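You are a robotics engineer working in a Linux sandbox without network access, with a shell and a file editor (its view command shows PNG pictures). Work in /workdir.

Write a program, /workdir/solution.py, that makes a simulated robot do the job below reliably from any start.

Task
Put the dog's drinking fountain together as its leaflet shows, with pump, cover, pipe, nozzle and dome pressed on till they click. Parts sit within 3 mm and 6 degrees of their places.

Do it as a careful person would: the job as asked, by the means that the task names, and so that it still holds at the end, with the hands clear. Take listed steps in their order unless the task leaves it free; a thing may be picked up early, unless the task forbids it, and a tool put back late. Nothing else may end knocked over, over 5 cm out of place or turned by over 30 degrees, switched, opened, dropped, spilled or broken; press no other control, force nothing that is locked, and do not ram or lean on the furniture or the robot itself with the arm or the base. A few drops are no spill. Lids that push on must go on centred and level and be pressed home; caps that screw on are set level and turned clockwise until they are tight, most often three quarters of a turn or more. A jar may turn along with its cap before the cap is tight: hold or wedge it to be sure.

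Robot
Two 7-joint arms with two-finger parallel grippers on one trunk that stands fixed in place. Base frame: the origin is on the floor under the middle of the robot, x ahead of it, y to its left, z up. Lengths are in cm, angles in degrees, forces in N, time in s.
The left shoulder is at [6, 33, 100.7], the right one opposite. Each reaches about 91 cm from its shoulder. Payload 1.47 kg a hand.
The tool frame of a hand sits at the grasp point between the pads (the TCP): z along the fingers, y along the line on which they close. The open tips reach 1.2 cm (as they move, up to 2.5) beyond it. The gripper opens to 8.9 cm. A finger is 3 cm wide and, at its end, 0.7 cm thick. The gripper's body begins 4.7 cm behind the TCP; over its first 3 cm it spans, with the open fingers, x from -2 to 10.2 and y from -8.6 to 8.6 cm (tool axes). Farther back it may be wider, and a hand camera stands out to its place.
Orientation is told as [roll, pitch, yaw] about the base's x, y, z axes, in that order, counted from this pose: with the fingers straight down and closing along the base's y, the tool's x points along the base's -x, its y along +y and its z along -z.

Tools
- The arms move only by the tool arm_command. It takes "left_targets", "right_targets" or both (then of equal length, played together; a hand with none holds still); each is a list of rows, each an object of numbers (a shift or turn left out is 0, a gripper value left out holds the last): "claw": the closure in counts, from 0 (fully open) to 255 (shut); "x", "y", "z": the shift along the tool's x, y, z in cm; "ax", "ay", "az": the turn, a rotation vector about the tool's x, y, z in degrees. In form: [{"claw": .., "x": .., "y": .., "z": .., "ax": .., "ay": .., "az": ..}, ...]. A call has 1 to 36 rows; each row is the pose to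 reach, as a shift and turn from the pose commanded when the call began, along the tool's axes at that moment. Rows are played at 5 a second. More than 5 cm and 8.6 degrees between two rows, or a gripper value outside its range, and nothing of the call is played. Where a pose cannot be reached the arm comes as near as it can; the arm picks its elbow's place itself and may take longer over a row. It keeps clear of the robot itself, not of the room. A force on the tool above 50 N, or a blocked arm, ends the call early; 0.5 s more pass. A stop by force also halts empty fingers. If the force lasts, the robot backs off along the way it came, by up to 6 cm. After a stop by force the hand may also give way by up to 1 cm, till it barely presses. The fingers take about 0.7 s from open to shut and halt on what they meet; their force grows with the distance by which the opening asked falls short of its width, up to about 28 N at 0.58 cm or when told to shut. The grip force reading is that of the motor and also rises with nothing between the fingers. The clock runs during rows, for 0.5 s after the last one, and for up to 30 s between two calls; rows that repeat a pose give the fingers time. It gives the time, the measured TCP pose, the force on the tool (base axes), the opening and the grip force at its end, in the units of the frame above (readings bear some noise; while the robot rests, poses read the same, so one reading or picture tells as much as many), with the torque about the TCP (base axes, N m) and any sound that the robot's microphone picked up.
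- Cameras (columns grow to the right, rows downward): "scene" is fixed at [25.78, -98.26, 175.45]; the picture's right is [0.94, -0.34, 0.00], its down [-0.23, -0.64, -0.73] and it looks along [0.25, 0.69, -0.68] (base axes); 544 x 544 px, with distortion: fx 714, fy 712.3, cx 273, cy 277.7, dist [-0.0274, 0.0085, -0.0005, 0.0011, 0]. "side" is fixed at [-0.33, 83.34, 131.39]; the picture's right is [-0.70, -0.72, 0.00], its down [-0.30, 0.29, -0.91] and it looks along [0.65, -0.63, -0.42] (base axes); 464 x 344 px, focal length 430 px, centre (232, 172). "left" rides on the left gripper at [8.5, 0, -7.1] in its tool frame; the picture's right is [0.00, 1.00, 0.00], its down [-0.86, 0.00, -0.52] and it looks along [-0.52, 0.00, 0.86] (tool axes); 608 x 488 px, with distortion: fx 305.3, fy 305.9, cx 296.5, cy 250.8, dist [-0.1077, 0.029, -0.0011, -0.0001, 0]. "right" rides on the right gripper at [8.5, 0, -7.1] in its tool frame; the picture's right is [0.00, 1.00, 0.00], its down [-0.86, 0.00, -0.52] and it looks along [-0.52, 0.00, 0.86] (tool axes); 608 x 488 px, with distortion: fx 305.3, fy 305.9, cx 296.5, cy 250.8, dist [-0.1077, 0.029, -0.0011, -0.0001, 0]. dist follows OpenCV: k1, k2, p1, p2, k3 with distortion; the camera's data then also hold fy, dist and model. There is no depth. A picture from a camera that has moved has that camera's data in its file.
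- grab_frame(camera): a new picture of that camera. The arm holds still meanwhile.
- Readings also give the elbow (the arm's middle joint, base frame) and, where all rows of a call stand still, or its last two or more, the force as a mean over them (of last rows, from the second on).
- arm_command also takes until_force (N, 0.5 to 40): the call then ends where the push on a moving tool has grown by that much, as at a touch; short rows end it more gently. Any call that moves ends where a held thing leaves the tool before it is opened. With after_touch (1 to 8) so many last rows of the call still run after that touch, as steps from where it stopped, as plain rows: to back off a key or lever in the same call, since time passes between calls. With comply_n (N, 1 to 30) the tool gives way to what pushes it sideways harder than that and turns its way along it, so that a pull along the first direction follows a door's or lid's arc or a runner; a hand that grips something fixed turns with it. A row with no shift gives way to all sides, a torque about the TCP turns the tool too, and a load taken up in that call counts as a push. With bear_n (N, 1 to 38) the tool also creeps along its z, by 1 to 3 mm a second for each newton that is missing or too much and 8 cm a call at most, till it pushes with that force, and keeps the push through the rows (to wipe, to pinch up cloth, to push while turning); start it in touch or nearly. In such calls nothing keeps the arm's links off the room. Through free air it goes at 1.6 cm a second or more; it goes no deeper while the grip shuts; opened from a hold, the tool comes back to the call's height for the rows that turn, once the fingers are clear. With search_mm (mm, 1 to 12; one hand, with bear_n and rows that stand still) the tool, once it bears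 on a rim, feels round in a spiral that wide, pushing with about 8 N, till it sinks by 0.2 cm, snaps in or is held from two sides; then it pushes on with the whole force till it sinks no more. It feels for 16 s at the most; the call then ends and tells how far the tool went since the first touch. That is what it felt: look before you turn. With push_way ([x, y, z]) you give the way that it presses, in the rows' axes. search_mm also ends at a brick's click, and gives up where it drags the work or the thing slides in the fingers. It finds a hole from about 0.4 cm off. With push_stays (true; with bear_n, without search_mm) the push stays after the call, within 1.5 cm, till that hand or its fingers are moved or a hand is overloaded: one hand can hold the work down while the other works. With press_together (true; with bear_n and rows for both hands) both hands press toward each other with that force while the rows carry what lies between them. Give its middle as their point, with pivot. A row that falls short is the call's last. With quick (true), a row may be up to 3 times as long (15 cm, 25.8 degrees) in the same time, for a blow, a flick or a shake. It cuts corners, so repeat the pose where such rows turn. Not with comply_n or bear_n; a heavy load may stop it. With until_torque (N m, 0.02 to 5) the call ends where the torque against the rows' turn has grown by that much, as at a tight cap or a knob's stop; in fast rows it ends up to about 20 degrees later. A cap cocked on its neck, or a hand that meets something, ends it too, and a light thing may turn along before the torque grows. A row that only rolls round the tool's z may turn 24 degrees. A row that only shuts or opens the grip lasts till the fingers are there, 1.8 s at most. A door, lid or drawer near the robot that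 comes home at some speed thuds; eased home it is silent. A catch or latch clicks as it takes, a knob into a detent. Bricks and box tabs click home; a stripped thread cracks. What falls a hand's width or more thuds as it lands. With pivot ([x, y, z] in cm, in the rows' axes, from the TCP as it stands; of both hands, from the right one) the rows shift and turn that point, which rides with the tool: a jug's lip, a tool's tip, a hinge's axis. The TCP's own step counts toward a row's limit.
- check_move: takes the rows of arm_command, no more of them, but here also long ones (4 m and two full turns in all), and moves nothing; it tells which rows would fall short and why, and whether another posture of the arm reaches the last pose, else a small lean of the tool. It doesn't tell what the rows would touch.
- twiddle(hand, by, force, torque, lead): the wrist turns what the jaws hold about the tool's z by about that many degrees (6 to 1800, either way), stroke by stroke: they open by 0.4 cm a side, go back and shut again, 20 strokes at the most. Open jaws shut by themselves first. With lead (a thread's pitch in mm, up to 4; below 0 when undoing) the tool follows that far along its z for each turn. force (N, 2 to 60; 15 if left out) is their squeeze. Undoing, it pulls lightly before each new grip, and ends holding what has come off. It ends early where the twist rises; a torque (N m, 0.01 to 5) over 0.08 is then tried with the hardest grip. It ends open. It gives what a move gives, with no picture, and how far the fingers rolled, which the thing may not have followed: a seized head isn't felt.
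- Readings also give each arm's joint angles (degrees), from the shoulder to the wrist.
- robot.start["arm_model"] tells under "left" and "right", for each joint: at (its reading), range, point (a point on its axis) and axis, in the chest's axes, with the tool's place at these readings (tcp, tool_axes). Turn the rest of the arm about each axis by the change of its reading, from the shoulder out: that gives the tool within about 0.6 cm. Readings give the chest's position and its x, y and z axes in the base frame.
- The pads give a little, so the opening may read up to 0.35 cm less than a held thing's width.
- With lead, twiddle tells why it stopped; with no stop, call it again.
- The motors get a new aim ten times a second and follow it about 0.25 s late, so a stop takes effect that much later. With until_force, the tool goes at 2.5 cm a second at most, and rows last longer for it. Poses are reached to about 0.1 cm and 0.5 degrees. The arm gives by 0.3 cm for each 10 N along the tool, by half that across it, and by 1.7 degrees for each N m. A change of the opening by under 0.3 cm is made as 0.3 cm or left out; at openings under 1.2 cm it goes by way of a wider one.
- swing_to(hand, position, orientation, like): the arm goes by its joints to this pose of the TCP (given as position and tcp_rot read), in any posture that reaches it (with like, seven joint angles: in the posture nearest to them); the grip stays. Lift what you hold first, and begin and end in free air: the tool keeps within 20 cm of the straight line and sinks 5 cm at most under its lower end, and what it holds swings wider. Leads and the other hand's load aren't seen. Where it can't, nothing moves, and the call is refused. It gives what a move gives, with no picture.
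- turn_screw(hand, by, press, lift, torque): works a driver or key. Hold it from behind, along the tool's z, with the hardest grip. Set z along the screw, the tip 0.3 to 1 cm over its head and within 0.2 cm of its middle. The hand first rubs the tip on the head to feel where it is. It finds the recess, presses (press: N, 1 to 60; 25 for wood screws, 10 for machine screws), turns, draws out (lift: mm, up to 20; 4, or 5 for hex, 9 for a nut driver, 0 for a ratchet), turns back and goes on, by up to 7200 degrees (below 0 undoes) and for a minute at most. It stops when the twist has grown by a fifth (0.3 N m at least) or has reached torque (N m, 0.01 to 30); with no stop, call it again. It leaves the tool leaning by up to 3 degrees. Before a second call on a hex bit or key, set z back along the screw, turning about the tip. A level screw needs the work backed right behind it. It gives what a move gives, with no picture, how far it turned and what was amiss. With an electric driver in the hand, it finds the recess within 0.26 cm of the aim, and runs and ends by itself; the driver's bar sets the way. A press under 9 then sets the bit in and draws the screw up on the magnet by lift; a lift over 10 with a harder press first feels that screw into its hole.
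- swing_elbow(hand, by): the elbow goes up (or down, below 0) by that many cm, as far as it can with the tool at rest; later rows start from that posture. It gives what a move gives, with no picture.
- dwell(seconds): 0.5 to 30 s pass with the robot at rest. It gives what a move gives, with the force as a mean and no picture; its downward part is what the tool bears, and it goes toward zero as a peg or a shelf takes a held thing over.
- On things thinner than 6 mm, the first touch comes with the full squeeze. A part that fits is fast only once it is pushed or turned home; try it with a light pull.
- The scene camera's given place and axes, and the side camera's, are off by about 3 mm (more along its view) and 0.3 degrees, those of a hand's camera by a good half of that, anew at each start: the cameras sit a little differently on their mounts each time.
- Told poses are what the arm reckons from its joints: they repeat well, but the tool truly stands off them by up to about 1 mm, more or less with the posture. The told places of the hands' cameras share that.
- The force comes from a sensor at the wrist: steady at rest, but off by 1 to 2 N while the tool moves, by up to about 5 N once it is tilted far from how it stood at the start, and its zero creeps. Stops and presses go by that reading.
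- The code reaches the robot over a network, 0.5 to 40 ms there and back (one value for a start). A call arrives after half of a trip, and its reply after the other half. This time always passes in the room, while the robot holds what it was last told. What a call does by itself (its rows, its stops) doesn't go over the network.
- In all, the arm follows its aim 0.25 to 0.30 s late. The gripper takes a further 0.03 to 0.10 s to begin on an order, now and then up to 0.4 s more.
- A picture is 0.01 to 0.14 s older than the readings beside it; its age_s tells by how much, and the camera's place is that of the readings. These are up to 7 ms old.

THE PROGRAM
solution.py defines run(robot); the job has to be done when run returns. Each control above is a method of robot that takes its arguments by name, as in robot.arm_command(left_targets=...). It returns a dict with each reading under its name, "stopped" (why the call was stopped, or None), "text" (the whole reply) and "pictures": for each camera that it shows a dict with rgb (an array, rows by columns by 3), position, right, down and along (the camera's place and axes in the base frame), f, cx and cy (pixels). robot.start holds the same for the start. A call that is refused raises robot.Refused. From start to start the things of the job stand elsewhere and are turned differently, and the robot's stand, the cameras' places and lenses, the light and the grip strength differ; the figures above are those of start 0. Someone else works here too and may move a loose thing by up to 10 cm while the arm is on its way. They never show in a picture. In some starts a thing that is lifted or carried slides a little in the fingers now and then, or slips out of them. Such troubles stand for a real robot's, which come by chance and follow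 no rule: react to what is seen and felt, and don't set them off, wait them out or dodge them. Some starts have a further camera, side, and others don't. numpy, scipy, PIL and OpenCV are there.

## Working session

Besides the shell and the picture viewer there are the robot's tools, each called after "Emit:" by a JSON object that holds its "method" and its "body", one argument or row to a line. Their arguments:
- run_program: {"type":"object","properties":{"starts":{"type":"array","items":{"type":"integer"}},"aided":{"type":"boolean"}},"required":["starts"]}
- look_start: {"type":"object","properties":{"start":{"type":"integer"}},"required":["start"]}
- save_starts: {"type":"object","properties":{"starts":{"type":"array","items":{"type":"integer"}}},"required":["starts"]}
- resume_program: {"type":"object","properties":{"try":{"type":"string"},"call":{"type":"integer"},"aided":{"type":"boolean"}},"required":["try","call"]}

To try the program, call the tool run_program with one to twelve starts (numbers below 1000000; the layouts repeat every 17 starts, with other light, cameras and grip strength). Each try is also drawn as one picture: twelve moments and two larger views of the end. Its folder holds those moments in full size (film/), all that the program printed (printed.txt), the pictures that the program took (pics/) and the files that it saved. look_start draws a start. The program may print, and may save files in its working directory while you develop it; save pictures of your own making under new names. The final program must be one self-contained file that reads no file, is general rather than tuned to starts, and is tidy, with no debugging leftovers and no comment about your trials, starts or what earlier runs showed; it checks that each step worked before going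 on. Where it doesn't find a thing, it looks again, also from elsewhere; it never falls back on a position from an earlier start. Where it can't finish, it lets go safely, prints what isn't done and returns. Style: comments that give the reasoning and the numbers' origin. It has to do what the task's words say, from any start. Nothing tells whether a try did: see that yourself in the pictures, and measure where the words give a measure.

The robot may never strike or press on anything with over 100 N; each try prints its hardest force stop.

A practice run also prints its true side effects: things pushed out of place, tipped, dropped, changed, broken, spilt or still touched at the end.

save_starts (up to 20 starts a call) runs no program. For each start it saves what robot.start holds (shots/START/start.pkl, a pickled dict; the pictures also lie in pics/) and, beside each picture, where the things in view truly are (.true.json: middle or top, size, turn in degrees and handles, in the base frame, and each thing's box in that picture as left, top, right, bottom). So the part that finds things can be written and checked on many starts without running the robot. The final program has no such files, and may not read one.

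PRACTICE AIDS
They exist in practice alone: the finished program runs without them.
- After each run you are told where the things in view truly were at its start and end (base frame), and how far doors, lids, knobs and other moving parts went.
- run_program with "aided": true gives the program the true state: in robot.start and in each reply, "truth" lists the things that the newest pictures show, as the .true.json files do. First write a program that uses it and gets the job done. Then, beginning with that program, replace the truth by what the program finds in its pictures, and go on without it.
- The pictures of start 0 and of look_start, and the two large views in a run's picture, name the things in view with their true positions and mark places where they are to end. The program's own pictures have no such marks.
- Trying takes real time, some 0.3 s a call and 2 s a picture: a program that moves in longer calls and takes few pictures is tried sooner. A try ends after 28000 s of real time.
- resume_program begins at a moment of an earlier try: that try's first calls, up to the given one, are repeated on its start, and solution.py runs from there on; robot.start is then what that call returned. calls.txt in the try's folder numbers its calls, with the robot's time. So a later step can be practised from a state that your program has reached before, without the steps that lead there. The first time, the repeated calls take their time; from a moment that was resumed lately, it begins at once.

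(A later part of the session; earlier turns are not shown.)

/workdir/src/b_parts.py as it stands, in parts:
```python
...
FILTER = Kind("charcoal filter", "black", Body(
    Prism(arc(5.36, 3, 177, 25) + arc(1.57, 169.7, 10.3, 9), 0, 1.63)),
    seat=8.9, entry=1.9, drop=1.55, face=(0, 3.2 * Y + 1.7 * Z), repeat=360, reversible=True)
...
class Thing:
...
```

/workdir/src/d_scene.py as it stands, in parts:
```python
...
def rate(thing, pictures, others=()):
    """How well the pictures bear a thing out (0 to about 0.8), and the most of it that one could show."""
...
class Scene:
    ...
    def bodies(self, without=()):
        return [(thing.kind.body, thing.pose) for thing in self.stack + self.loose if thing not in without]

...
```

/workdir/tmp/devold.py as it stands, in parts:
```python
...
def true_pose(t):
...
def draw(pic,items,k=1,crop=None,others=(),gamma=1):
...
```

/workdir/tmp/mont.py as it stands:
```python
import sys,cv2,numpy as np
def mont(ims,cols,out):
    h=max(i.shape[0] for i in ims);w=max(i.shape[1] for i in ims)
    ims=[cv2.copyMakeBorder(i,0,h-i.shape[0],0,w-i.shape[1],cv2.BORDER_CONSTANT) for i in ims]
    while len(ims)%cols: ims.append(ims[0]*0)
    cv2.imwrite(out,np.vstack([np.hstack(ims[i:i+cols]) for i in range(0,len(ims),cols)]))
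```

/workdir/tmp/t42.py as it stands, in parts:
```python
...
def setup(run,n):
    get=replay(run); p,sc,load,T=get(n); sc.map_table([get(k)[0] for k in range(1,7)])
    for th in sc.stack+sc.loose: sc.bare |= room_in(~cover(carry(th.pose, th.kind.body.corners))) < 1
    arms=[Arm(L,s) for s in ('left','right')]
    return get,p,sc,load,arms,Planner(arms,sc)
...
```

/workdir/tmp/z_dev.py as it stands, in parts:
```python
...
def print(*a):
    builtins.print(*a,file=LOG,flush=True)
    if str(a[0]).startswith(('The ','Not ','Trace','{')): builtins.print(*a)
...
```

```bash
cd /workdir; grep -n -A60 "ROUTE charcoal" runs/023_start65/log.txt | cut -c1-200 | grep -v "nudge" | tail -90
```

```text
346- pic76 left t819 [55.47  4.71 98.43] tilt39 az0 w8.83
347-  stack True 0.68 [63.63  4.73 77.11] e[-0.07  0.13  0.01] a0.0 top e[ 0.06  0.37 -0.  ] a0.0 y-0.1
348- pic77 left t829 [71.84 14.43 98.2 ] tilt39 az-0 w8.83
349- pic78 left t840 [71.77 14.57 89.08] tilt39 az0 w8.83
350-  search charcoal filter: none
351- pic79 left t848 [46.85 49.96 91.82] tilt39 az0 w8.83
352-  search charcoal filter: none
353- pic80 left t851 [64.89 50.08 88.47] tilt39 az0 w8.83
354-  search charcoal filter: none
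355- pic81 left t859 [46.92 30.13 90.87] tilt39 az0 w8.83
356-  search charcoal filter: none
357- pic82 left t868 [64.87 30.   89.91] tilt39 az-0 w8.83
358-  search charcoal filter: 0.66 [80.78 10.65 74.8 ] lean0 e[ 0.08  0.05 -0.1 ] a0.0 y-0.2
359:ROUTE charcoal filter left [80.57 14.25 76.87] tilt25 az-64 -> [ 52.53 -16.98  73.98]
360- pic83 left t880 [80.54 14.32 86.73] tilt25 az-64 w8.83
361-  confirm charcoal filter True 0.48 [80.58 10.71 74.8 ] lean0 e[-0.12  0.11 -0.1 ] a0.0 y-0.3
362-   lower free=True off[ 0.03  0.05 -0.01] q[164. -92. -89.  45. -77.  69. -39.]
363- pic84 left t886 [80.39 14.36 78.88] tilt25 az-65 w6.33
364-  confirm charcoal filter True 0.53 [80.59 10.71 74.8 ] lean0 e[-0.11  0.11 -0.1 ] a0.0 y-0.1
365-   lower free=True off[ 0.02 -0.09  0.  ] q[164. -94. -90.  45. -78.  67. -39.]
366-   grip 0.0 -> 4.05 27.8N F[-0.4  0.4  0.5]
367-The charcoal filter: the fingers did not close on it as they should.
368- pic85 left t903 [55.53  4.76 98.28] tilt39 az0 w8.83
369-  stack True 0.70 [63.66  4.71 77.11] e[-0.04  0.11  0.01] a0.0 top e[ 0.09  0.34 -0.  ] a0.0 y-0.1
370- pic86 left t913 [71.84 14.21 97.92] tilt39 az-1 w8.83
371- pic87 left t922 [71.84 14.16 89.04] tilt39 az-0 w8.83
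372-  search charcoal filter: none
373- pic88 left t931 [46.88 49.99 91.75] tilt39 az-0 w8.83
374-  search charcoal filter: none
375- pic89 left t934 [64.9  50.   88.41] tilt39 az0 w8.83
376-  search charcoal filter: none
377- pic90 left t942 [46.72 29.86 90.95] tilt39 az0 w8.83
378-  search charcoal filter: none
379- pic91 left t946 [64.88 30.1  88.21] tilt39 az-0 w8.83
380-  search charcoal filter: 0.68 [80.77 10.77 74.8 ] lean0 e[-0.03  0.27 -0.1 ] a0.0 y0.4
381:ROUTE charcoal filter left [80.45 14.36 76.87] tilt25 az-63 -> [ 52.53 -16.98  73.98]
382- pic92 left t961 [80.48 14.5  86.68] tilt25 az-63 w8.83
383-  confirm charcoal filter True 0.49 [80.68 10.65 74.8 ] lean0 e[-0.12  0.15 -0.1 ] a0.0 y0.6
384-   lower free=True off[ 0.03 -0.02  0.04] q[163. -93. -88.  47. -80.  69. -35.]
385- pic93 left t967 [80.38 14.22 78.93] tilt25 az-63 w6.33
386-  confirm charcoal filter True 0.52 [80.69 10.65 74.8 ] lean0 e[-0.11  0.15 -0.1 ] a0.0 y0.3
387-   lower free=True off[-0.04 -0.03 -0.02] q[163. -95. -88.  46. -80.  67. -36.]
388-   grip 0.0 -> 4.05 28.1N F[-0.5  0.3  0. ]
389-The charcoal filter: the fingers did not close on it as they should.
390- pic94 left t986 [55.5   4.66 98.3 ] tilt39 az-0 w8.83
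391-  stack True 0.70 [63.74  4.76 77.11] e[0.04 0.16 0.01] a0.0 top e[ 0.18  0.39 -0.  ] a0.0 y0.2
392- pic95 left t997 [71.88 14.4  98.3 ] tilt39 az0 w8.83
393- pic96 left t1008 [71.86 14.16 89.39] tilt39 az0 w8.83
394-  search charcoal filter: none
395- pic97 left t1016 [46.95 49.91 91.71] tilt39 az-0 w8.83
396-  search charcoal filter: none
397- pic98 left t1019 [64.87 49.98 88.52] tilt39 az0 w8.83
398-  search charcoal filter: none
399- pic99 left t1026 [46.85 30.09 90.82] tilt39 az0 w8.83
400-  search charcoal filter: none
401- pic100 left t1036 [64.87 30.02 89.9 ] tilt39 az-0 w8.83
402-  search charcoal filter: 0.66 [80.84 10.71 74.8 ] lean0 e[ 0.04  0.31 -0.1 ] a0.0 y0.2
403:ROUTE charcoal filter left [80.47 14.29 76.87] tilt25 az-62 -> [ 52.53 -16.98  73.98]
404- pic101 left t1050 [80.43 14.24 86.72] tilt25 az-62 w8.83
405-  confirm charcoal filter True 0.49 [80.72 10.54 74.8 ] lean0 e[-0.08  0.14 -0.1 ] a0.0 y-0.1
406-   lower free=True off[-0.03  0.03 -0.03] q[163. -92. -90.  48. -78.  68. -35.]
407- pic102 left t1055 [80.34 14.16 78.86] tilt25 az-62 w6.33
408-  confirm charcoal filter True 0.53 [80.76 10.59 74.8 ] lean0 e[-0.04  0.19 -0.1 ] a0.0 y-0.1
409-   lower free=True off[ 0.03 -0.02 -0.03] q[163. -94. -90.  46. -78.  67. -36.]
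410-   grip 0.0 -> 4.05 27.8N F[-0.6  0.5 -0.1]
411-The charcoal filter: the fingers did not close on it as they should.
412- pic103 left t1074 [55.73  4.83 98.28] tilt39 az-0 w8.83
413-  stack True 0.68 [63.64  4.71 77.11] e[-0.06  0.11  0.01] a0.0 top e[ 0.06  0.34 -0.  ] a0.0 y-0.2
414- pic104 left t1084 [71.79 14.15 98.28] tilt39 az-0 w8.83
415- pic105 left t1095 [71.93 14.15 89.16] tilt39 az0 w8.83
416-  search charcoal filter: none
417- pic106 left t1104 [46.83 50.16 91.71] tilt39 az0 w8.83
418-  search charcoal filter: none
419- pic107 left t1107 [64.92 49.91 88.4 ] tilt39 az-1 w8.83
420-  search charcoal filter: none
421- pic108 left t1114 [46.82 29.91 90.93] tilt39 az-0 w8.83
422-  search charcoal filter: none
423- pic109 left t1117 [65.02 30.13 88.27] tilt39 az0 w8.83
424-  search charcoal filter: 0.67 [80.82 10.65 74.8 ] lean0 e[ 0.02  0.25 -0.1 ] a0.0 y0.3
425:ROUTE charcoal filter left [80.5  14.24 76.87] tilt25 az-63 -> [ 52.53 -16.98  73.98]
426- pic110 left t1130 [80.54 14.21 86.69] tilt25 az-63 w8.83
427-  confirm charcoal filter True 0.48 [80.69 10.44 74.8 ] lean0 e[-0.11  0.04 -0.1 ] a0.0 y0.4
428-   lower free=True off[-0.03 -0.04  0.01] q[163. -94. -86.  47. -81.  69. -35.]
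429- pic111 left t1135 [80.34 13.99 78.9 ] tilt25 az-63 w6.33
430-  confirm charcoal filter True 0.50 [80.76 10.5  74.8 ] lean0 e[-0.04  0.1  -0.1 ] a0.0 y0.1
431-   lower free=True off[-0.01  0.02  0.  ] q[164. -95. -87.  45. -81.  68. -36.]
432-   grip 0.0 -> 4.05 27.9N F[-0.6  0.8 -0.2]
433-The charcoal filter: the fingers did not close on it as they should.
434-Not done: the charcoal filter could not be fitted.
435-{'arm_command': 3688.3, 'grab_frame': 172.2, 'check_move': 36.5} real 4124 cpu 115 mounts [array([-0.19,  0.03,  0.02]), array([ 0.06, -0.06,  0.02])] level 73.98025373976556
```

```bash
cd /workdir; cat src/d_scene.py; ls runs/023_start65/pics | sed -n 150,160p
```

```text
# ---------------------------------------------------------------------------------------------
# What is known of the table and the things on it.
# ---------------------------------------------------------------------------------------------

CELL = 0.25
GRID = np.moveaxis(np.mgrid[25:120:CELL, -90:90:CELL], 0, -1)   # the map: all that the arms reach
# A true match scores 0.5 to 0.9 from nearby and a chance match up to 0.4. So a new thing has to do well,
# while one that is expected only has to do fairly.
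SURE, FAIR = 0.45, 0.3


def cells(points):
    index = np.round((points[..., :2] - GRID[0, 0]) / CELL).astype(int)
    return tuple(np.moveaxis(np.clip(index, 0, np.array(GRID.shape[:2]) - 1), -1, 0))


def cover(points):
    """The map cells within the outline of some points."""
    corners = cv2.convexHull(np.stack(cells(points)[::-1], 1).astype(np.int32))
    return cv2.fillConvexPoly(np.zeros(GRID.shape[:2], np.uint8), corners, 1) > 0


def room_in(mask):
    """For each map cell of a mask, the distance to the mask's border."""
    return cv2.distanceTransform(mask.astype(np.uint8), cv2.DIST_L2, cv2.DIST_MASK_PRECISE) * CELL


def wide_part(mask, radius):
    """What a disc of that radius can sweep within a mask."""
    return room_in(room_in(mask) < radius) < radius


def widened(heights, margin):
    return cv2.dilate(heights, cv2.getStructuringElement(cv2.MORPH_ELLIPSE, (2 * round(margin / CELL) + 1,) * 2))


def resting(kind, lean):
    """The pose of a kind that rests at height 0 with its middle over the origin and its axis leaning to +x."""
    pose = turn(Y * lean) @ shift(*-kind.body.middle)
    return raised(pose, -carry(pose, kind.body.corners)[:, 2].min())


def lean_of(thing):
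    return angle_between(thing.axis, Z)


def is_lying(thing):
    return 25 < lean_of(thing) < 155


def facing_skin(picture, body, pose):
    """Some points on the side of a body that is turned to the camera."""
    eye, skin, normals = carry(inverse(pose), picture.eye), body.skin[:300], body.normals[:300]
    return carry(pose, skin[(unit(eye - skin) * normals).sum(1) > 0.35])


def rate(thing, pictures, others=()):
    """How well the pictures bear a thing out (0 to about 0.8), and the most of it that one could show."""
    scores, shares = [], []
    for picture in pictures:
        sight = Sight(picture, thing.kind.body, thing.pose, others)
        skin = facing_skin(picture, thing.kind.body, thing.pose)
        pixels = picture.project(skin[picture.shows(skin, others)])
        seen = picture.sample(picture.open_view, pixels).sum()
        painted = picture.sample(picture.colours[thing.kind.colour], pixels).sum() / seen if seen > 3 else 1.0
        # Bores and shade hide up to 40 % of a part's paint.
        scores.append(sight.match(thing.pose, np.zeros((1, 3)), 0.6)[0] * min(1, painted / 0.6) / thing.kind.clarity)
        shares.append(sight.share)
    return np.average(scores, weights=np.square(shares) + 1e-6), max(shares)


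def hold_in(picture, load):
    """The part in the fingers as a picture shows it, with its pose in the tool frame."""
    body, tool = load.kind.body, picture.tool
    if load.kind is FOAM:
        tool = tool @ np.diag([1, min(1, (picture.opening + 0.1) / width_of(FOAM)), 1, 1])     # squeezed oval
    pose = tool @ load.pose
    # Where it shows as expected, its distance is known better from how it was taken than from its size,
    # and so is the lean of a small part: 1 degree moves its edges by less than a pixel.
    kept, free = (Thing(load.kind, refine([(body, pose)], [picture], [0.1, 0.1, 0, lean, lean, lean],
                                          axes=picture.axes.T) @ pose) for lean in (1.0 * (body.reach > 4), 2.0))
    kept.score = rate(kept, [picture])[0]
    trials = [kept]
    if kept.score < FAIR or length(kept.middle - carry(pose, body.middle)) > 0.15 or gap(free.pose, pose)[1] > 4:
        # It has slid between the pads, or swung about them.
        tip = tool @ shift(0, 0, 1.7)
        for angle in range(-24, 25, 8):
            slid = tip @ turn(Y * angle) @ inverse(tip) @ pose
            slid = align([(body, slid)], [picture], lattice(1.0, 0.08, tool[:3, 0], tool[:3, 2])) @ slid
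            slid = refine([(body, slid)], [picture], [0.2, 0.05, 0.2, 1, 5, 1], axes=tool[:3, :3]) @ slid
            trials.append(Thing(load.kind, slid, rate(Thing(load.kind, slid), [picture])[0] - 0.05))
    if load.kind is FILTER:
        # Its arc can creep out from under the pad, which turns it in its own plane.
        turns = []
        for angle in range(-12, 13, 4):
            crept = pose @ turn(Z * angle)
            crept = align([(body, crept)], [picture], lattice(0.8, 0.08, *pose[:3, :2].T)) @ crept
            crept = refine([(body, crept)], [picture], [0.3, 0.3, 0.2, 2, 2, 5], spans=(8, 5, 3, 2)) @ crept
            turns.append(Thing(FILTER, crept, rate(Thing(FILTER, crept), [picture])[0]))
        crept = max(turns, key=lambda thing: thing.score)
        trials += [crept] * int(gap(crept.pose, kept.pose)[1] > 2)
    best = max(trials, key=lambda thing: thing.score)
    return Thing(load.kind, inverse(tool) @ best.pose, best.score)


def guesses(kind, lean, picture, area, floors, patience):
    """Tries a kind in every turn at every place where the picture shows its colour."""
    body = kind.body
    period = kind.repeat if lean % 180 == 0 else 180 if kind.reversible else 360
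    # The turns are so close that no point of it is more than 0.35 cm from where it is in one of them.
    count = max(1, int(np.ceil(np.radians(period) * body.reach / 0.7)))
    poses = [turn(Z * period * k / count) @ resting(kind, lean) for k in range(count)]
    pixel = (picture.eye[2] - floors.min()) / picture.focal[0]
    painted = picture.colours[kind.colour] * picture.spare
    solid = np.maximum(painted, 0.8 * (picture.open_view - picture.colours["table"]) * picture.spare)

    stride = 2 if body.radius > 5 else 1
    places = GRID[::stride, ::stride][area[::stride, ::stride]]
    places = np.c_[places, floors[cells(places)]]
    nearby = cv2.blur(painted, (int(2 * body.radius / pixel) + 1,) * 2)
    places = places[picture.sample(nearby, picture.project(places + carry(poses[0], body.middle))) > 0.15]

    # First by outline, which is cheap: filled inside and clear around. Within a tile a thing looks the same.
    tiles = np.unique(np.floor((places - floors.min() * Z) / (6 * stride)), axis=0, return_inverse=True)[1].ravel()
    trials = []
    for tile in np.unique(tiles):
        centre = places[tiles == tile].mean(0)
        shifts = places[tiles == tile] - centre
        moves = picture.project(centre + carry(poses[0], body.middle) + shifts)
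        moves = (moves - moves.mean(0))[:, None]
        for pose in poses:
            pose = shift(*centre) @ pose
            inside = picture.project(facing_skin(picture, body, pose))
            rim = cv2.convexHull(picture.project(carry(pose, body.corners[::3])).astype(np.float32))[:, 0]
            rim = rim + unit(rim - rim.mean(0)) * 0.7 / pixel
            filled = picture.sample(solid, inside[:30] + moves).mean(1)
            fit = np.where(filled > 0.65, filled - 0.3 * picture.sample(solid, rim[::2] + moves).mean(1), 0)
            if fit.max() > 0:
                trials.append((fit.max(), pose, shifts[fit > fit.max() - 0.15]))

    # Then by edges. An outline says less of a small thing, so more of its trials go on.
    for _, pose, shifts in sorted(trials, key=lambda trial: -trial[0])[:int(patience * (4 + 500 / body.reach ** 2))]:
        sight = Sight(picture, body, pose)
        scores = sight.match(pose, shifts, max(0.6, round(0.3 * stride / pixel) / 2)) * min(1, 1.5 * sight.share)
        yield Thing(kind, shift(*shifts[scores.argmax()]) @ pose, scores.max())


class Scene:
    def __init__(self, level):
        self.level = level                              # the table's height
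        self.loose = []                                 # things that lie about
        self.stack = []                                 # the basin and what has been fitted, in order
        self.leads = {}                                 # for a missing kind, the places worth a closer look
        self.doubted = []                               # what was thought to be there, and did not bear that out
        self.bare = np.zeros(GRID.shape[:2], bool)      # where the table's top has been seen, or a part on it

    def of_kind(self, kind):
        return [thing for thing in self.loose if thing.kind is kind]

    def bodies(self, without=()):
        return [(thing.kind.body, thing.pose) for thing in self.stack + self.loose if thing not in without]

    def map_table(self, pictures):
        points = np.dstack([GRID, np.full(self.bare.shape, self.level)])
        for picture in pictures:
            plain = picture.colours["table"] * (length(picture.edge_field(1.0)) < 0.45)
            self.bare |= wide_part(picture.sample(plain, picture.project(points)) > 0.9, 1.5)

    def top(self):
        """The table's extent. Floor and paper can have its colour, but an edge parts them from it."""
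        pieces, _ = ndimage.label(wide_part(self.bare, 1.5))
        return cover(GRID[pieces == pieces[cells(self.stack[0].middle)] if self.stack else pieces > 0])

    def foreign(self, radius=2.0):
        """Where something wide stands that is no known part (the leaflet, a plant), or nothing was seen.

        A patch that the table's top surrounds is shade or a part, unless it is wider than those are.
        """
        unknown = wide_part(np.maximum.accumulate(self.top(), 0) & ~self.bare, radius)
        pieces, _ = ndimage.label(unknown)
        return unknown & np.isin(pieces, pieces[-1]) | wide_part(unknown, 6)

    def heights(self, things, with_foreign=False):
        """The height of what stands on each map cell, widened by a cell; 0 where nothing does."""
        heights = np.zeros(self.bare.shape, np.float32)
        if with_foreign and self.stack:
            # The leaflet leans back by 26 degrees and is 28 cm high; 15 degrees are counted on.
            foreign = self.foreign()
            heights[:] = foreign * (self.level + np.minimum(4 + np.cumsum(foreign, 0) * CELL * 3.7, 28))
        for thing in things:
            points = carry(thing.pose, np.r_[thing.kind.body.skin, thing.kind.body.corners])
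            np.maximum.at(heights, cells(points), points[:, 2])
        return widened(heights, CELL)

    def floors(self, without=None):
        """The height of what a part could rest on."""
        return np.maximum(self.heights([t for t in self.stack + self.of_kind(STAND) if t is not without]), self.level)

    def account(self, pictures):
        """Marks what the known things explain, so that nothing else is seen into it."""
        for picture in pictures:
            claimed = np.zeros(picture.spare.shape, np.uint8)
            for thing in self.stack + self.loose:
                mask = picture.silhouette(thing.kind.body, thing.pose)
                if not (thing.kind is STAND or thing in self.stack and thing.kind.body.radius > 5):
                    claimed |= mask
                elif mask.any():
                    # Other things may rest on these, so only their edges are theirs.
                    points = Sight(picture, thing.kind.body, thing.pose).points
                    for pixel in picture.project(carry(thing.pose, points[length(points[:, :2]) > 1])):
                        cv2.circle(claimed, pixel.round().astype(int), 2, 1, -1)
            picture.spare = 1 - cv2.dilate(claimed, np.ones((3, 3))).astype(np.float32)

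    def settle(self, thing, pictures, height=0.4):
        """Fits a roughly placed thing to the pictures and gives its score; None if they can't show it."""
        others = self.bodies(without=[thing] + self.of_kind(STAND))
        lean = 8 if (is_lying(thing) or thing.perched) and height else 0
        freedom = [1, 1, height, lean, lean, 20 if is_lying(thing) or thing.kind.repeat else 0]
        thing.pose = refine([(thing.kind.body, thing.pose)], pictures, freedom, others, (4, 2.5, 2)) @ thing.pose
        thing.score, share = rate(thing, pictures, others)
        return thing.score if share > 0.5 else None

    def rested(self, thing):
        """A thing's pose when it is let down on what lies under it: a picture tells its height and lean poorly."""
        pose = thing.pose
        if thing.perched:
            return pose
        for lean in thing.kind.leans:
            if abs(lean - lean_of(thing)) < 6.5:
                level = turn(np.cross(Z, heading(bearing(thing.axis))) * (lean - lean_of(thing)))
                pose = shift(*thing.middle) @ level @ shift(*-thing.middle) @ thing.pose
        points = carry(pose, thing.kind.body.corners)
        foot = points[:, 2].min()
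        under = self.floors(without=thing)[cells(points[points[:, 2] < foot + 0.3])]
        under = under[np.abs(under - foot) < 1.5]
        return raised(pose, np.median(under) - foot if len(under) else 0)

    def bareness(self, thing, picture):
        """The share of a thing in whose stead the picture shows the table. A few stray points don't count."""
        skin = facing_skin(picture, thing.kind.body, thing.pose)
        pixels = picture.project(skin[picture.shows(skin, self.bodies(without=[thing] + self.of_kind(STAND)))])
        return (picture.sample(picture.colours["table"], pixels).sum() - 4) / max(len(pixels), 1)

    def shows_gap(self, thing, picture):
        """Blur and rough placing account for an eighth of a thing at the most."""
        return self.bareness(thing, picture) > 0.2 + thing.kind.holes

    def confirm(self, thing, picture):
        """Fits a known thing to a new picture. False if that shows that the thing isn't there."""
        kind, first, trials = thing.kind, thing.pose, []
        poses = [first]
        if is_lying(thing):
            # From afar the two ends of a small thing look alike, and so do its ways of resting.
            spot = shift(*thing.middle[:2], carry(first, kind.body.corners)[:, 2].min())
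            poses += [spot @ turn(Z * (bearing(thing.axis) + half)) @ resting(kind, lean)
                      for half in (0, 180)[:2 - kind.reversible] for lean in (65, *kind.leans)]
            poses += [spot @ turn(Z * angle) @ resting(kind, 0) for angle in range(0, kind.repeat or 1, 20)]
        for thing.pose in poses:
            pose = self.rested(thing)
            others = self.bodies(without=[thing] + self.of_kind(STAND))
            thing.pose = align([(kind.body, pose)], [picture], lattice(1.0, 0.12, X, Y), others) @ pose
            if is_lying(thing) or thing.perched:
                self.settle(thing, [picture], height=0.2)
            thing.pose = self.rested(thing)
            trials.append((self.settle(thing, [picture], height=0), thing.pose, max(0, self.bareness(thing, picture))))
        score, pose, _ = max(trials, key=lambda trial: (trial[0] or 0) - trial[2])
        thing.score, thing.pose = score or 0, pose if score and score > FAIR else first
        return score > FAIR if score is not None else not self.shows_gap(thing, picture)

    def sift(self, picture, target=None):
        """Gives up the loose things that a picture shows to have left, and seeks them in it. Gives those things."""
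        gone = [thing for thing in self.loose
                if (thing is target or self.shows_gap(thing, picture)) and not self.confirm(thing, picture)]
        for thing in gone:
            self.doubt(thing)
        for thing in gone:
            self.search(thing.kind, [picture])
        return gone

    def locate_stack(self, pictures):
        """Fits the fountain to the pictures as one body. False if they don't show it."""
        basin = self.stack[0]
        for span, step, blur in ((1.0, 0.12, 1.5), (12, 0.3, 3.0)):
            motion = align([(BASIN.body, basin.pose)], pictures, lattice(span, step, X, Y), self.bodies([basin]), blur)
            motion = refine([(BASIN.body, motion @ basin.pose)], pictures, [0.5, 0.5, 0, 0, 0, 0],
                            [(thing.kind.body, motion @ thing.pose) for thing in self.stack[1:]]) @ motion
            basin.score, share = rate(Thing(BASIN, motion @ basin.pose), pictures,
                                      [(thing.kind.body, motion @ thing.pose) for thing in self.stack[1:]])
            if basin.score > FAIR:
                break
        else:
            return False
        # The next part goes on the last ones, so they have the last word. The holder may have turned.
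        guides = [thing for thing in self.stack if thing.kind is PIPE or thing in self.stack[-2:]]
        guides = guides[len(guides) > 1 and guides[0] is basin:]
        motion = refine([(thing.kind.body, motion @ thing.pose) for thing in guides], pictures,
                        [0.1, 0.1, 0, 0, 0, 5 * any(thing.kind is HOLDER for thing in guides)],
                        [(thing.kind.body, motion @ thing.pose) for thing in self.stack if thing not in guides]) @ motion
        for thing in self.stack:
            thing.pose = motion @ thing.pose
        return True

    def clashes(self, thing):
        """Whether a thing would take up the room of a known one."""
        for other in self.stack + self.loose:
            if other.kind is BASIN:
                if apart(thing.middle, other.middle) < 2.5:
                    return True
            elif STAND not in (thing.kind, other.kind) and length(thing.middle - other.middle) < 2:
                return True
        return False

    def lose(self, thing):
        (self.loose if thing in self.loose else self.stack).remove(thing)
        self.leads[thing.kind] = [thing.middle]

    def doubt(self, thing):
        self.lose(thing)
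        self.doubted.append(thing)

    def bar_for(self, thing):
        """The score that a find needs: more where the like of it has let the hand down before."""
        return SURE + 0.15 * any(old.kind is thing.kind and apart(old.middle, thing.middle) < 2 for old in self.doubted)

    def search(self, kind, pictures, thorough=True):
        """Looks for one more thing of a kind: in the posture in which it usually rests, and if thorough in all."""
        leans = [*kind.leans, 0] if kind is NOZZLE else [0, *kind.leans]
        leans += [180] * (not kind.reversible and kind not in (BASIN, STAND))
        # Nothing comes to rest on a peg or a rim.
        floors = widened(-widened(-self.floors(), 1.0), 1.0 + kind.body.reach / 4)
        area = (room_in(self.top()) > 0.5) & (room_in(~self.foreign(kind.body.radius + 2)) > 1)
        area &= apart(np.abs(GRID), SHOULDER) < 88
        self.account(pictures)
        found, doubtful = [], []
        for lean in leans if thorough else leans[:1]:
            trials = [(guess, picture) for picture in pictures
                      for guess in guesses(kind, lean, picture, area, floors, 6 if thorough else 1)
                      if not self.clashes(guess)]
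            trials.sort(key=lambda trial: -trial[0].score)
            for stand in self.of_kind(STAND) if kind is PIPE and lean == 0 else ():
                trials.insert(0, (Thing(PIPE, raised(stand.pose, STAND_TOP)),
                                  min(pictures, key=lambda picture: apart(picture.eye, stand.middle))))
            for guess, picture in trials[:8]:
                if self.settle(guess, [picture]):
                    doubtful.append((guess.score * (1.5 if lean == leans[0] else 1), guess.middle))
                    if (self.settle(guess, pictures) or 0) > self.bar_for(guess):
                        found.append(guess)
            if any(thing.score > SURE + 0.1 for thing in found):
                break
        for picture in pictures:
            picture.spare = np.ones_like(picture.spare)
        if not found:
            leads = self.leads.setdefault(kind, [])
            for score, place in sorted(doubtful, key=lambda entry: -entry[0]):
                if score > FAIR and len(leads) < 4 and all(apart(place, lead) > 8 for lead in leads):
                    leads.append(place)
            return None
        best = max(found, key=lambda thing: thing.score)
        best.pose = self.rested(best)
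        self.settle(best, pictures, height=0)
        (self.stack if kind is BASIN else self.loose).append(best)
        self.bare |= room_in(~cover(carry(best.pose, kind.body.corners))) < 1
        return best
496_left.png
500_left.json
500_left.png
503_left.json
503_left.png
508_left.json
508_left.png
511_left.json
511_left.png
521_left.json
521_left.png
```

```bash
cd /workdir; cat tmp/dev.py tmp/t42.py tmp/sub.py; cat tmp/z_dev.py | head -150
```

```text
import os; os.environ["OPENBLAS_NUM_THREADS"]="1"
import sys,glob,pickle,json,cv2,numpy as np
sys.path.insert(0,'/workdir/tmp')
from mont import mont
from truth import things
import cam
exec(''.join(open(f).read() for f in sorted(glob.glob('/workdir/src/[a-y]_*.py'))))
NAME={'fountain basin':BASIN,'peg stand':STAND,'pump':PUMP,'impeller':IMPELLER,'pump cover':COVER,'foam sleeve':FOAM,'riser pipe':PIPE,'slotted tower':TOWER,'filter holder':HOLDER,'charcoal filter':FILTER,'steel drinking plate':PLATE,'nozzle':NOZZLE,'splash dome':DOME}
def true_pose(t):
    k=NAME[t['name']]; c=np.array(t['centre'],float)
    if t['tilt']>3: R=turn(Z*t['yaw'])@turn(Y*t['tilt'])
    else: R=turn(Z*t['yaw'])
    m=k.body.middle.copy()
    if k is STAND: m[2]=1.9
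    P=shift(*c)@R@shift(*-m)
    if t['tilt']<=3: P[2,3]=t['foot_top_z'][0]
    return P
def tool_of(p):
    A=np.array([p['right'],p['down'],p['along']]); L=np.array([[0,1,0],[-.855,0,-.519],[-.519,0,.855]])
    R=Rotation.from_matrix(A.T@L).as_matrix(); T=np.eye(4); T[:3,:3]=R; T[:3,3]=np.array(p['position'])-R@[8.5,0,-7.1]; return T
def fpic(f,w=8.88,mount=np.zeros(3)):
    p=cam.load(f); return Picture(p,tool_of(p),w,mount)
def spic(d,mount=np.zeros(3)):
    T=np.eye(4); T[:3,:3]=d['R']; T[:3,3]=d['P']; return Picture(d['pic'],T,d['w'],mount)
def draw(pic,items,k=1,crop=None,others=(),gamma=1):
    im=cv2.resize((255*(pic.rgb[:,:,::-1]/255)**gamma).astype(np.uint8),None,fx=k,fy=k,interpolation=cv2.INTER_CUBIC)
    for body,pose in items:
        s=Sight(pic,body,pose,others)
        for (u,v),w in zip(pic.project(carry(pose,s.points)),s.weights):
            cv2.circle(im,(int((u+.5)*k*16-8),int((v+.5)*k*16-8)),12,(0,0,255) if w==1 else (255,0,255),-1,cv2.LINE_AA,4)
    if crop is not None:
        c,r=crop; u,v=((pic.project(c)+.5)*k).astype(int); im=cv2.copyMakeBorder(im,r,r,r,r,cv2.BORDER_CONSTANT); u=min(max(u,0),im.shape[1]-2*r); v=min(max(v,0),im.shape[0]-2*r); im=im[v:v+2*r,u:u+2*r].copy()
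    return im
np.set_printoptions(precision=2,suppress=True,linewidth=170)
KINDS={k.name:k for k in NAME.values()}
def replay(run):
    "get(n) -> (picture, scene, load, truth) for a dev run"
    L=pickle.load(open(f'/workdir/runs/{run}/log.pkl','rb')); F=[f for f in sorted(glob.glob(f'/workdir/runs/{run}/pics/*.png'),key=lambda f:int(os.path.basename(f).split('_')[0])) if not os.path.basename(f).startswith('000')]
    assert len(F)==len(L),(len(F),len(L))
    cal={}
    for h,o in (('left',0),('right',3)):
        ps=[Picture(cam.load(F[k]),L[k]['tool'],L[k]['w'],np.zeros(3)) for k in range(o,o+3)]
        cal[h]=np.median([mount_error(p) for p in ps],0),table_colour(ps,74)
    def get(n):
        d=L[n-1]; p=Picture(cam.load(F[n-1]),d['tool'],d['w'],cal[d['side']][0]); p.sort_colours(cal[d['side']][1])
        sc=Scene(d['level']); mk=lambda l:[Thing(KINDS[k],q.copy()) for k,q in l]; sc.stack,sc.loose=mk(d['stack']),mk(d['loose'])
        return p,sc,(mk(d['load']) or [None])[0],d['truth']
    get.L=L
    return get
from dev import *
class L: readings={}
def setup(run,n):
    get=replay(run); p,sc,load,T=get(n); sc.map_table([get(k)[0] for k in range(1,7)])
    for th in sc.stack+sc.loose: sc.bare |= room_in(~cover(carry(th.pose, th.kind.body.corners))) < 1
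    arms=[Arm(L,s) for s in ('left','right')]
    return get,p,sc,load,arms,Planner(arms,sc)
if __name__=='__main__':
  for run,n in (('022_start50',50),('022_start50',56),('022_start50',62)):
    get,p,sc,load,arms,pl=setup(run,n)
    arm=arms[get.L[n-1]['side']=='right']
    site,pose=pl.placing(arm,load.pose,[pl.seat(load.kind)])
    def sf(tool,site):
        skin,m=hand_skin(*site.fingers); P=carry(tool,skin); s=site.room.heights[cells(P)]+m-P[:,2]; k=s.argmax()
        return round(s[k],2),skin[k],P[k]-place_of(sc.stack[0].pose),site.room.heights[cells(P[k])]
    print('before',sf(pose@inverse(load.pose),site))
    l2=hold_in(p,load); p.add_to_hand(l2.kind.body,p.tool@l2.pose); sc.locate_stack([p]); site=pl.seat(load.kind); pose=nearest(site.poses,pose)
    print('after',sf(pose@inverse(l2.pose),site), inverse(l2.pose)[:3,3])
def sub(f,a,b,n=1):
    f=f if '/' in f else __import__('glob').glob(f'/workdir/src/{f}_*.py')[0]
    s=open(f).read(); assert s.count(a)>=1,(f,a); assert n==0 or s.count(a)==1,('many',f,a); open(f,'w').write(s.replace(a,b))
def cut(f,a,b,new):
    "replace from a up to (not including) b"
    f=f if '/' in f else __import__('glob').glob(f'/workdir/src/{f}_*.py')[0]
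    s=open(f).read(); i=s.index(a); j=s.index(b,i) if b else len(s); open(f,'w').write(s[:i]+new+s[j:])


# ---- dev hooks
import pickle, time, traceback, builtins
LOG=open('log.txt','w')
def print(*a):
    builtins.print(*a,file=LOG,flush=True)
    if str(a[0]).startswith(('The ','Not ','Trace','{')): builtins.print(*a)
np.set_printoptions(precision=2, suppress=True, linewidth=200)
NAME={'fountain basin':BASIN,'peg stand':STAND,'pump':PUMP,'impeller':IMPELLER,'pump cover':COVER,'foam sleeve':FOAM,'riser pipe':PIPE,'slotted tower':TOWER,'filter holder':HOLDER,'charcoal filter':FILTER,'steel drinking plate':PLATE,'nozzle':NOZZLE,'splash dome':DOME}
DEV=dict(n=0,log=[],job=None,truth=[])
def err(th):
    c=[t for t in DEV['truth'] if NAME.get(t['name']) is th.kind]
    if not c: return '?'
    m=th.middle if th.kind is not STAND else carry(th.pose,np.array([0,0,1.9]))
    t=min(c,key=lambda t:length(np.array(t['centre'])-m)); ax=turn(Z*t['yaw'])@turn(Y*t['tilt'])
    return f"e{m-t['centre']} a{angle_between(ax[:3,2],th.axis):.1f}"+(f" y{wrap(bearing(th.pose[:3,0])-t['yaw'],180):.1f}" if th.kind.repeat>=180 else '')
def show(p): return f"{place_of(p)} tilt{angle_between(p[:3,2],-Z):.0f} az{bearing(p[:3,0]):.0f}"
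def hook(owner,name,after):
    f=owner[name] if isinstance(owner,dict) else getattr(owner,name)
    def g(*a,**k):
        t0=time.process_time(); r=f(*a,**k); s=after(r,*a,**k); dt=time.process_time()-t0
        if s: print(s+(f' cpu{dt:.0f}' if dt>2 else ''))
        return r
    owner.__setitem__(name,g) if isinstance(owner,dict) else setattr(owner,name,g)
def _pic(r,arm):
    DEV['n']+=1; DEV['truth']=arm.link.readings.get('truth') or []; j=DEV['job']; pk=lambda ts:[(t.kind.name,t.pose.copy()) for t in ts]
    DEV['log'].append(dict(n=DEV['n'],side=arm.side,tool=arm.pose,w=arm.opening,mount=arm.mount,tab=arm.table_colour,level=j.scene.level,stack=pk(j.scene.stack),loose=pk(j.scene.loose),load=pk([arm.load] if arm.load else []),truth=DEV['truth']))
    DEV['tool']=arm.pose
    return f" pic{DEV['n']} {arm.side} t{arm.link.readings['t']:.0f} {show(arm.pose)} w{arm.opening}"
hook(Arm,'picture',_pic)
def _play(r,arm,rows,**k):
    o=arm.link.readings; h=o.pop('heard',None)
    if h or (r and 'as much as' not in r): return f"  !! t{o['t']:.0f} {arm.side} heard={h} stopped={r} {show(arm.pose)} w{arm.opening}"
hook(Arm,'play',_play)
_bear=Arm.bear
def _b(s,*a,**k):
    DEV['b0']=s.pose; DEV['f0']=s.read('ft_force'); DEV['bent']=np.zeros(3)
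    try: return _bear(s,*a,**k)
    finally: DEV['b0']=None
Arm.bear=_b
def _n(r,arm,rows,**k):
    if DEV.get('b0') is not None:
        DEV['bent']=DEV['bent']+DEV['b0'][:3,:3]@[rows[-1].get(c,0) for c in 'xyz']
        return f"     nudge d{place_of(arm.pose)-place_of(DEV['b0'])} r{gap(arm.pose,DEV['b0'])[1]:.1f} F{(arm.read('ft_force')-DEV['f0']).round(1)} c{DEV['bent']}"+(f" {k.get('bear_n')}" if k else '')
hook(Arm,'play',_n)
hook(Arm,'sink',lambda r,arm,p:f"   sink free={r} off{place_of(arm.pose)-place_of(p)}")
hook(Arm,'lower',lambda r,arm,p:f"   lower free={r} off{place_of(arm.pose)-place_of(p)} q{arm.read('joint angles').round()}")
hook(Arm,'grip',lambda r,arm,w:f"   grip {w:.1f} -> {arm.opening} {arm.read('grip_force')}N F{arm.read('ft_force')}" if arm.read('grip_force')>2 and arm.opening>.5 else None)
hook(Arm,'can_reach',lambda r,arm,p,l:None if r else f"  !! cannot reach {arm.side} {show(p)}")
hook(Scene,'search',lambda r,sc,k,p,**o:f"  search {k.name}: "+(f"{r.score:.2f} {r.middle} lean{lean_of(r):.0f} {err(r)}" if r else 'none'))
hook(Scene,'confirm',lambda r,sc,t,p:f"  confirm {t.kind.name} {r} {t.score:.2f} {t.middle} lean{lean_of(t):.0f} {err(t)}")
hook(Arm,'unwind',lambda r,arm:f"  UNWIND {arm.side} {arm.read('joint angles').round()}")
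hook(Arm,'rock',lambda r,arm,c:f"  ROCKED z{arm.pose[2,3]:.2f} clicks {arm.link.clicks}")
hook(Scene,'locate_stack',lambda r,sc,p:f"  stack {r} {sc.stack[0].score:.2f} {sc.stack[0].middle} {err(sc.stack[0])} top {err(sc.stack[-1])}")
hook(globals(),'hold_in',lambda r,p,l:f"  hold {r.score:.2f} d{place_of(r.pose)-place_of(l.pose)} r{rotation_of(r.pose@inverse(l.pose))} {err(Thing(r.kind,p.tool@r.pose))}")
hook(Planner,'route',lambda r,pl,t:r and f"ROUTE {t.kind.name} {r[0].side} {show(r[1]@r[2])} -> {'seat' if r[3].is_seat else place_of(r[3].poses[0])}")
hook(Job,'feel',lambda r,j,*a,**k:f"  FEEL {r:.2f} clicks={j.link.clicks} t{j.link.readings['t']:.0f}")
_move=Arm.move
def _m(s,*p,**k):
    q=s.read('joint angles'); p0=s.pose
    try: return _move(s,*p,**k)
    except Trouble:
        print('  !! MOVE',s.side,len(p),'from',show(p0),q,'to',show(p[-1]),'at',show(s.pose),s.read('joint angles'),' | '.join(l for l in s.link.readings['text'].split('\n') if not l.startswith(('left_','right_','chest','truth')))[:600]); raise
Arm.move=_m
_init=Job.__init__
def _i(s,r): _init(s,r); DEV['job']=s
Job.__init__=_i
_run=run
class Timed:
    def __init__(s,r): s.r=r; s.start=r.start; s.Refused=r.Refused; s.T={}
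    def __getattr__(s,n):
        def f(**k):
            t0=time.time(); o=getattr(s.r,n)(**k); s.T[n]=round(s.T.get(n,0)+time.time()-t0,1); return o
        return f
ATTEMPTS=4
def run(robot):
    t0=time.time(); robot=Timed(robot)
    try: _run(robot)
    except Exception: print(traceback.format_exc())
    print(robot.T,'real',round(time.time()-t0),'cpu',round(time.process_time()),'mounts',[a.mount for a in DEV['job'].arms],'level',DEV['job'].scene.level)
    pickle.dump(DEV['log'],open('log.pkl','wb'))

hook(Job,'insert',lambda r,j,p,s:f"  INSERT {r} h{j.arm.pose[2,3]-(p@inverse(j.arm.load.pose))[2,3]:.2f}")

def report(job,tag):
    job.arm.picture(); T=DEV['truth']; b=[t for t in T if t['name']=='fountain basin']; o=''
    for th in job.scene.stack[1:]:
        c=[t for t in T if NAME.get(t['name']) is th.kind]
        if c and b:
            t=min(c,key=lambda t:length(np.array(t['centre'])-th.middle)); want=th.middle-job.scene.stack[0].middle+b[0]['centre']; d=np.array(t['centre'])-want; a=min(t['tilt'],180-t['tilt'])
            if np.abs(d).max()>0.15 or a>1 or th.kind in (NOZZLE,DOME): o+=f" {th.kind.name.split()[-1]}{d.round(1)}/{a}"
    print(f"The {tag}:{o} clicks {job.link.clicks}")
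_press=Job.press
def _p(s):
    _press(s)
    if s.scene.stack[-1].kind in (NOZZLE,DOME): report(s,'check')
Job.press=_p
```

```bash
cd /workdir; cat > tmp/t50.py <<'E'
from t42 import *
run='023_start65'
get,p,sc,load,arms,pl=setup(run,78)
ims=[]
for n in (77,78,82,83):
    p,_,_,T=get(n)
    it=[(FILTER.body,true_pose(t)) for t in T if t['name']=='charcoal filter']
    ims.append(draw(p,it))
    for t in T:
        if t['name']=='charcoal filter':
            th=Thing(FILTER,true_pose(t)); print(n,t['centre'],rate(th,[p],sc.bodies()))
cv2.imwrite('tmp/o.png',np.vstack([np.hstack(ims[:2]),np.hstack(ims[2:])]))
E
python3 tmp/t50.py; sed -n 322,346p runs/023_start65/log.txt | cut -c1-200; grep -n "^The" runs/023_start65/log.txt
```

```text
77 [80.7, 10.6, 74.9] (np.float64(0.4460916115009547), np.float64(1.0))
77 [62.2, 1.9, 83.7] (np.float64(0.175392629974047), np.float64(0.056818181818181816))
78 [80.7, 10.6, 74.9] (np.float64(0.4880571721895035), np.float64(1.0))
78 [62.2, 1.9, 83.7] (np.float64(0.5673873048868386), np.float64(0.03409090909090909))
82 [80.7, 10.6, 74.9] (np.float64(0.5998172646697346), np.float64(1.0))
82 [62.2, 1.9, 83.7] (np.float64(0.0), np.float64(0.0))
83 [80.7, 10.6, 74.9] (np.float64(0.4105406881589644), np.float64(1.0))
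83 [62.2, 1.9, 83.7] (np.float64(0.0), np.float64(0.0))
   grip 0.0 -> 4.05 27.1N F[-0.1  0.2 -0.6]
The charcoal filter: the fingers did not close on it as they should.
 pic67 left t733 [55.52  4.7  98.28] tilt39 az-0 w8.83
  stack True 0.70 [63.62  4.66 77.11] e[-0.08  0.06  0.01] a0.0 top e[ 0.03  0.3  -0.  ] a0.0 y-0.4
 pic68 left t743 [71.95 14.45 98.23] tilt39 az0 w8.83
 pic69 left t753 [71.82 14.26 88.99] tilt39 az0 w8.83
  search charcoal filter: none
 pic70 left t761 [46.89 50.05 91.75] tilt39 az-0 w8.83
  search charcoal filter: none
 pic71 left t764 [64.84 50.17 88.46] tilt39 az0 w8.83
  search charcoal filter: none
 pic72 left t771 [46.94 30.16 90.88] tilt39 az0 w8.83
  search charcoal filter: none
 pic73 left t781 [64.86 30.   89.87] tilt39 az0 w8.83
  search charcoal filter: 0.66 [80.66 10.87 74.8 ] lean0 e[-0.04  0.27 -0.1 ] a0.0 y-0.2
ROUTE charcoal filter left [80.44 14.47 76.87] tilt25 az-64 -> [ 52.43 -16.5   73.98]
 pic74 left t794 [80.49 14.63 86.71] tilt25 az-64 w8.83
  confirm charcoal filter True 0.49 [80.53 10.53 74.8 ] lean0 e[-0.17 -0.07 -0.1 ] a0.0 y-0.6
   lower free=True off[-0.05 -0.   -0.  ] q[164. -93. -88.  45. -78.  70. -38.]
 pic75 left t800 [80.28 14.12 78.89] tilt25 az-65 w6.33
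  confirm charcoal filter True 0.49 [80.59 10.75 74.8 ] lean0 e[-0.11  0.15 -0.1 ] a0.0 y-0.4
   lower free=True off[ 0.04  0.07 -0.01] q[163. -95. -88.  45. -78.  68. -39.]
   grip 0.0 -> 4.05 27.8N F[-0.2  0.2  0. ]
The charcoal filter: the fingers did not close on it as they should.
 pic76 left t819 [55.47  4.71 98.43] tilt39 az0 w8.83
1:The drops: [('pump', True, 0.1), ('riser pipe', False, 0.6), ('steel plate', True, 0.2), ('foam sleeve', False, 0.5)]
40:The pump: slipped (test).
143:The foam sleeve: slipped (test).
183:The riser pipe: slipped (test).
275:The charcoal filter: the fingers did not close on it as they should.
323:The charcoal filter: the fingers did not close on it as they should.
345:The charcoal filter: the fingers did not close on it as they should.
367:The charcoal filter: the fingers did not close on it as they should.
389:The charcoal filter: the fingers did not close on it as they should.
411:The charcoal filter: the fingers did not close on it as they should.
433:The charcoal filter: the fingers did not close on it as they should.
```

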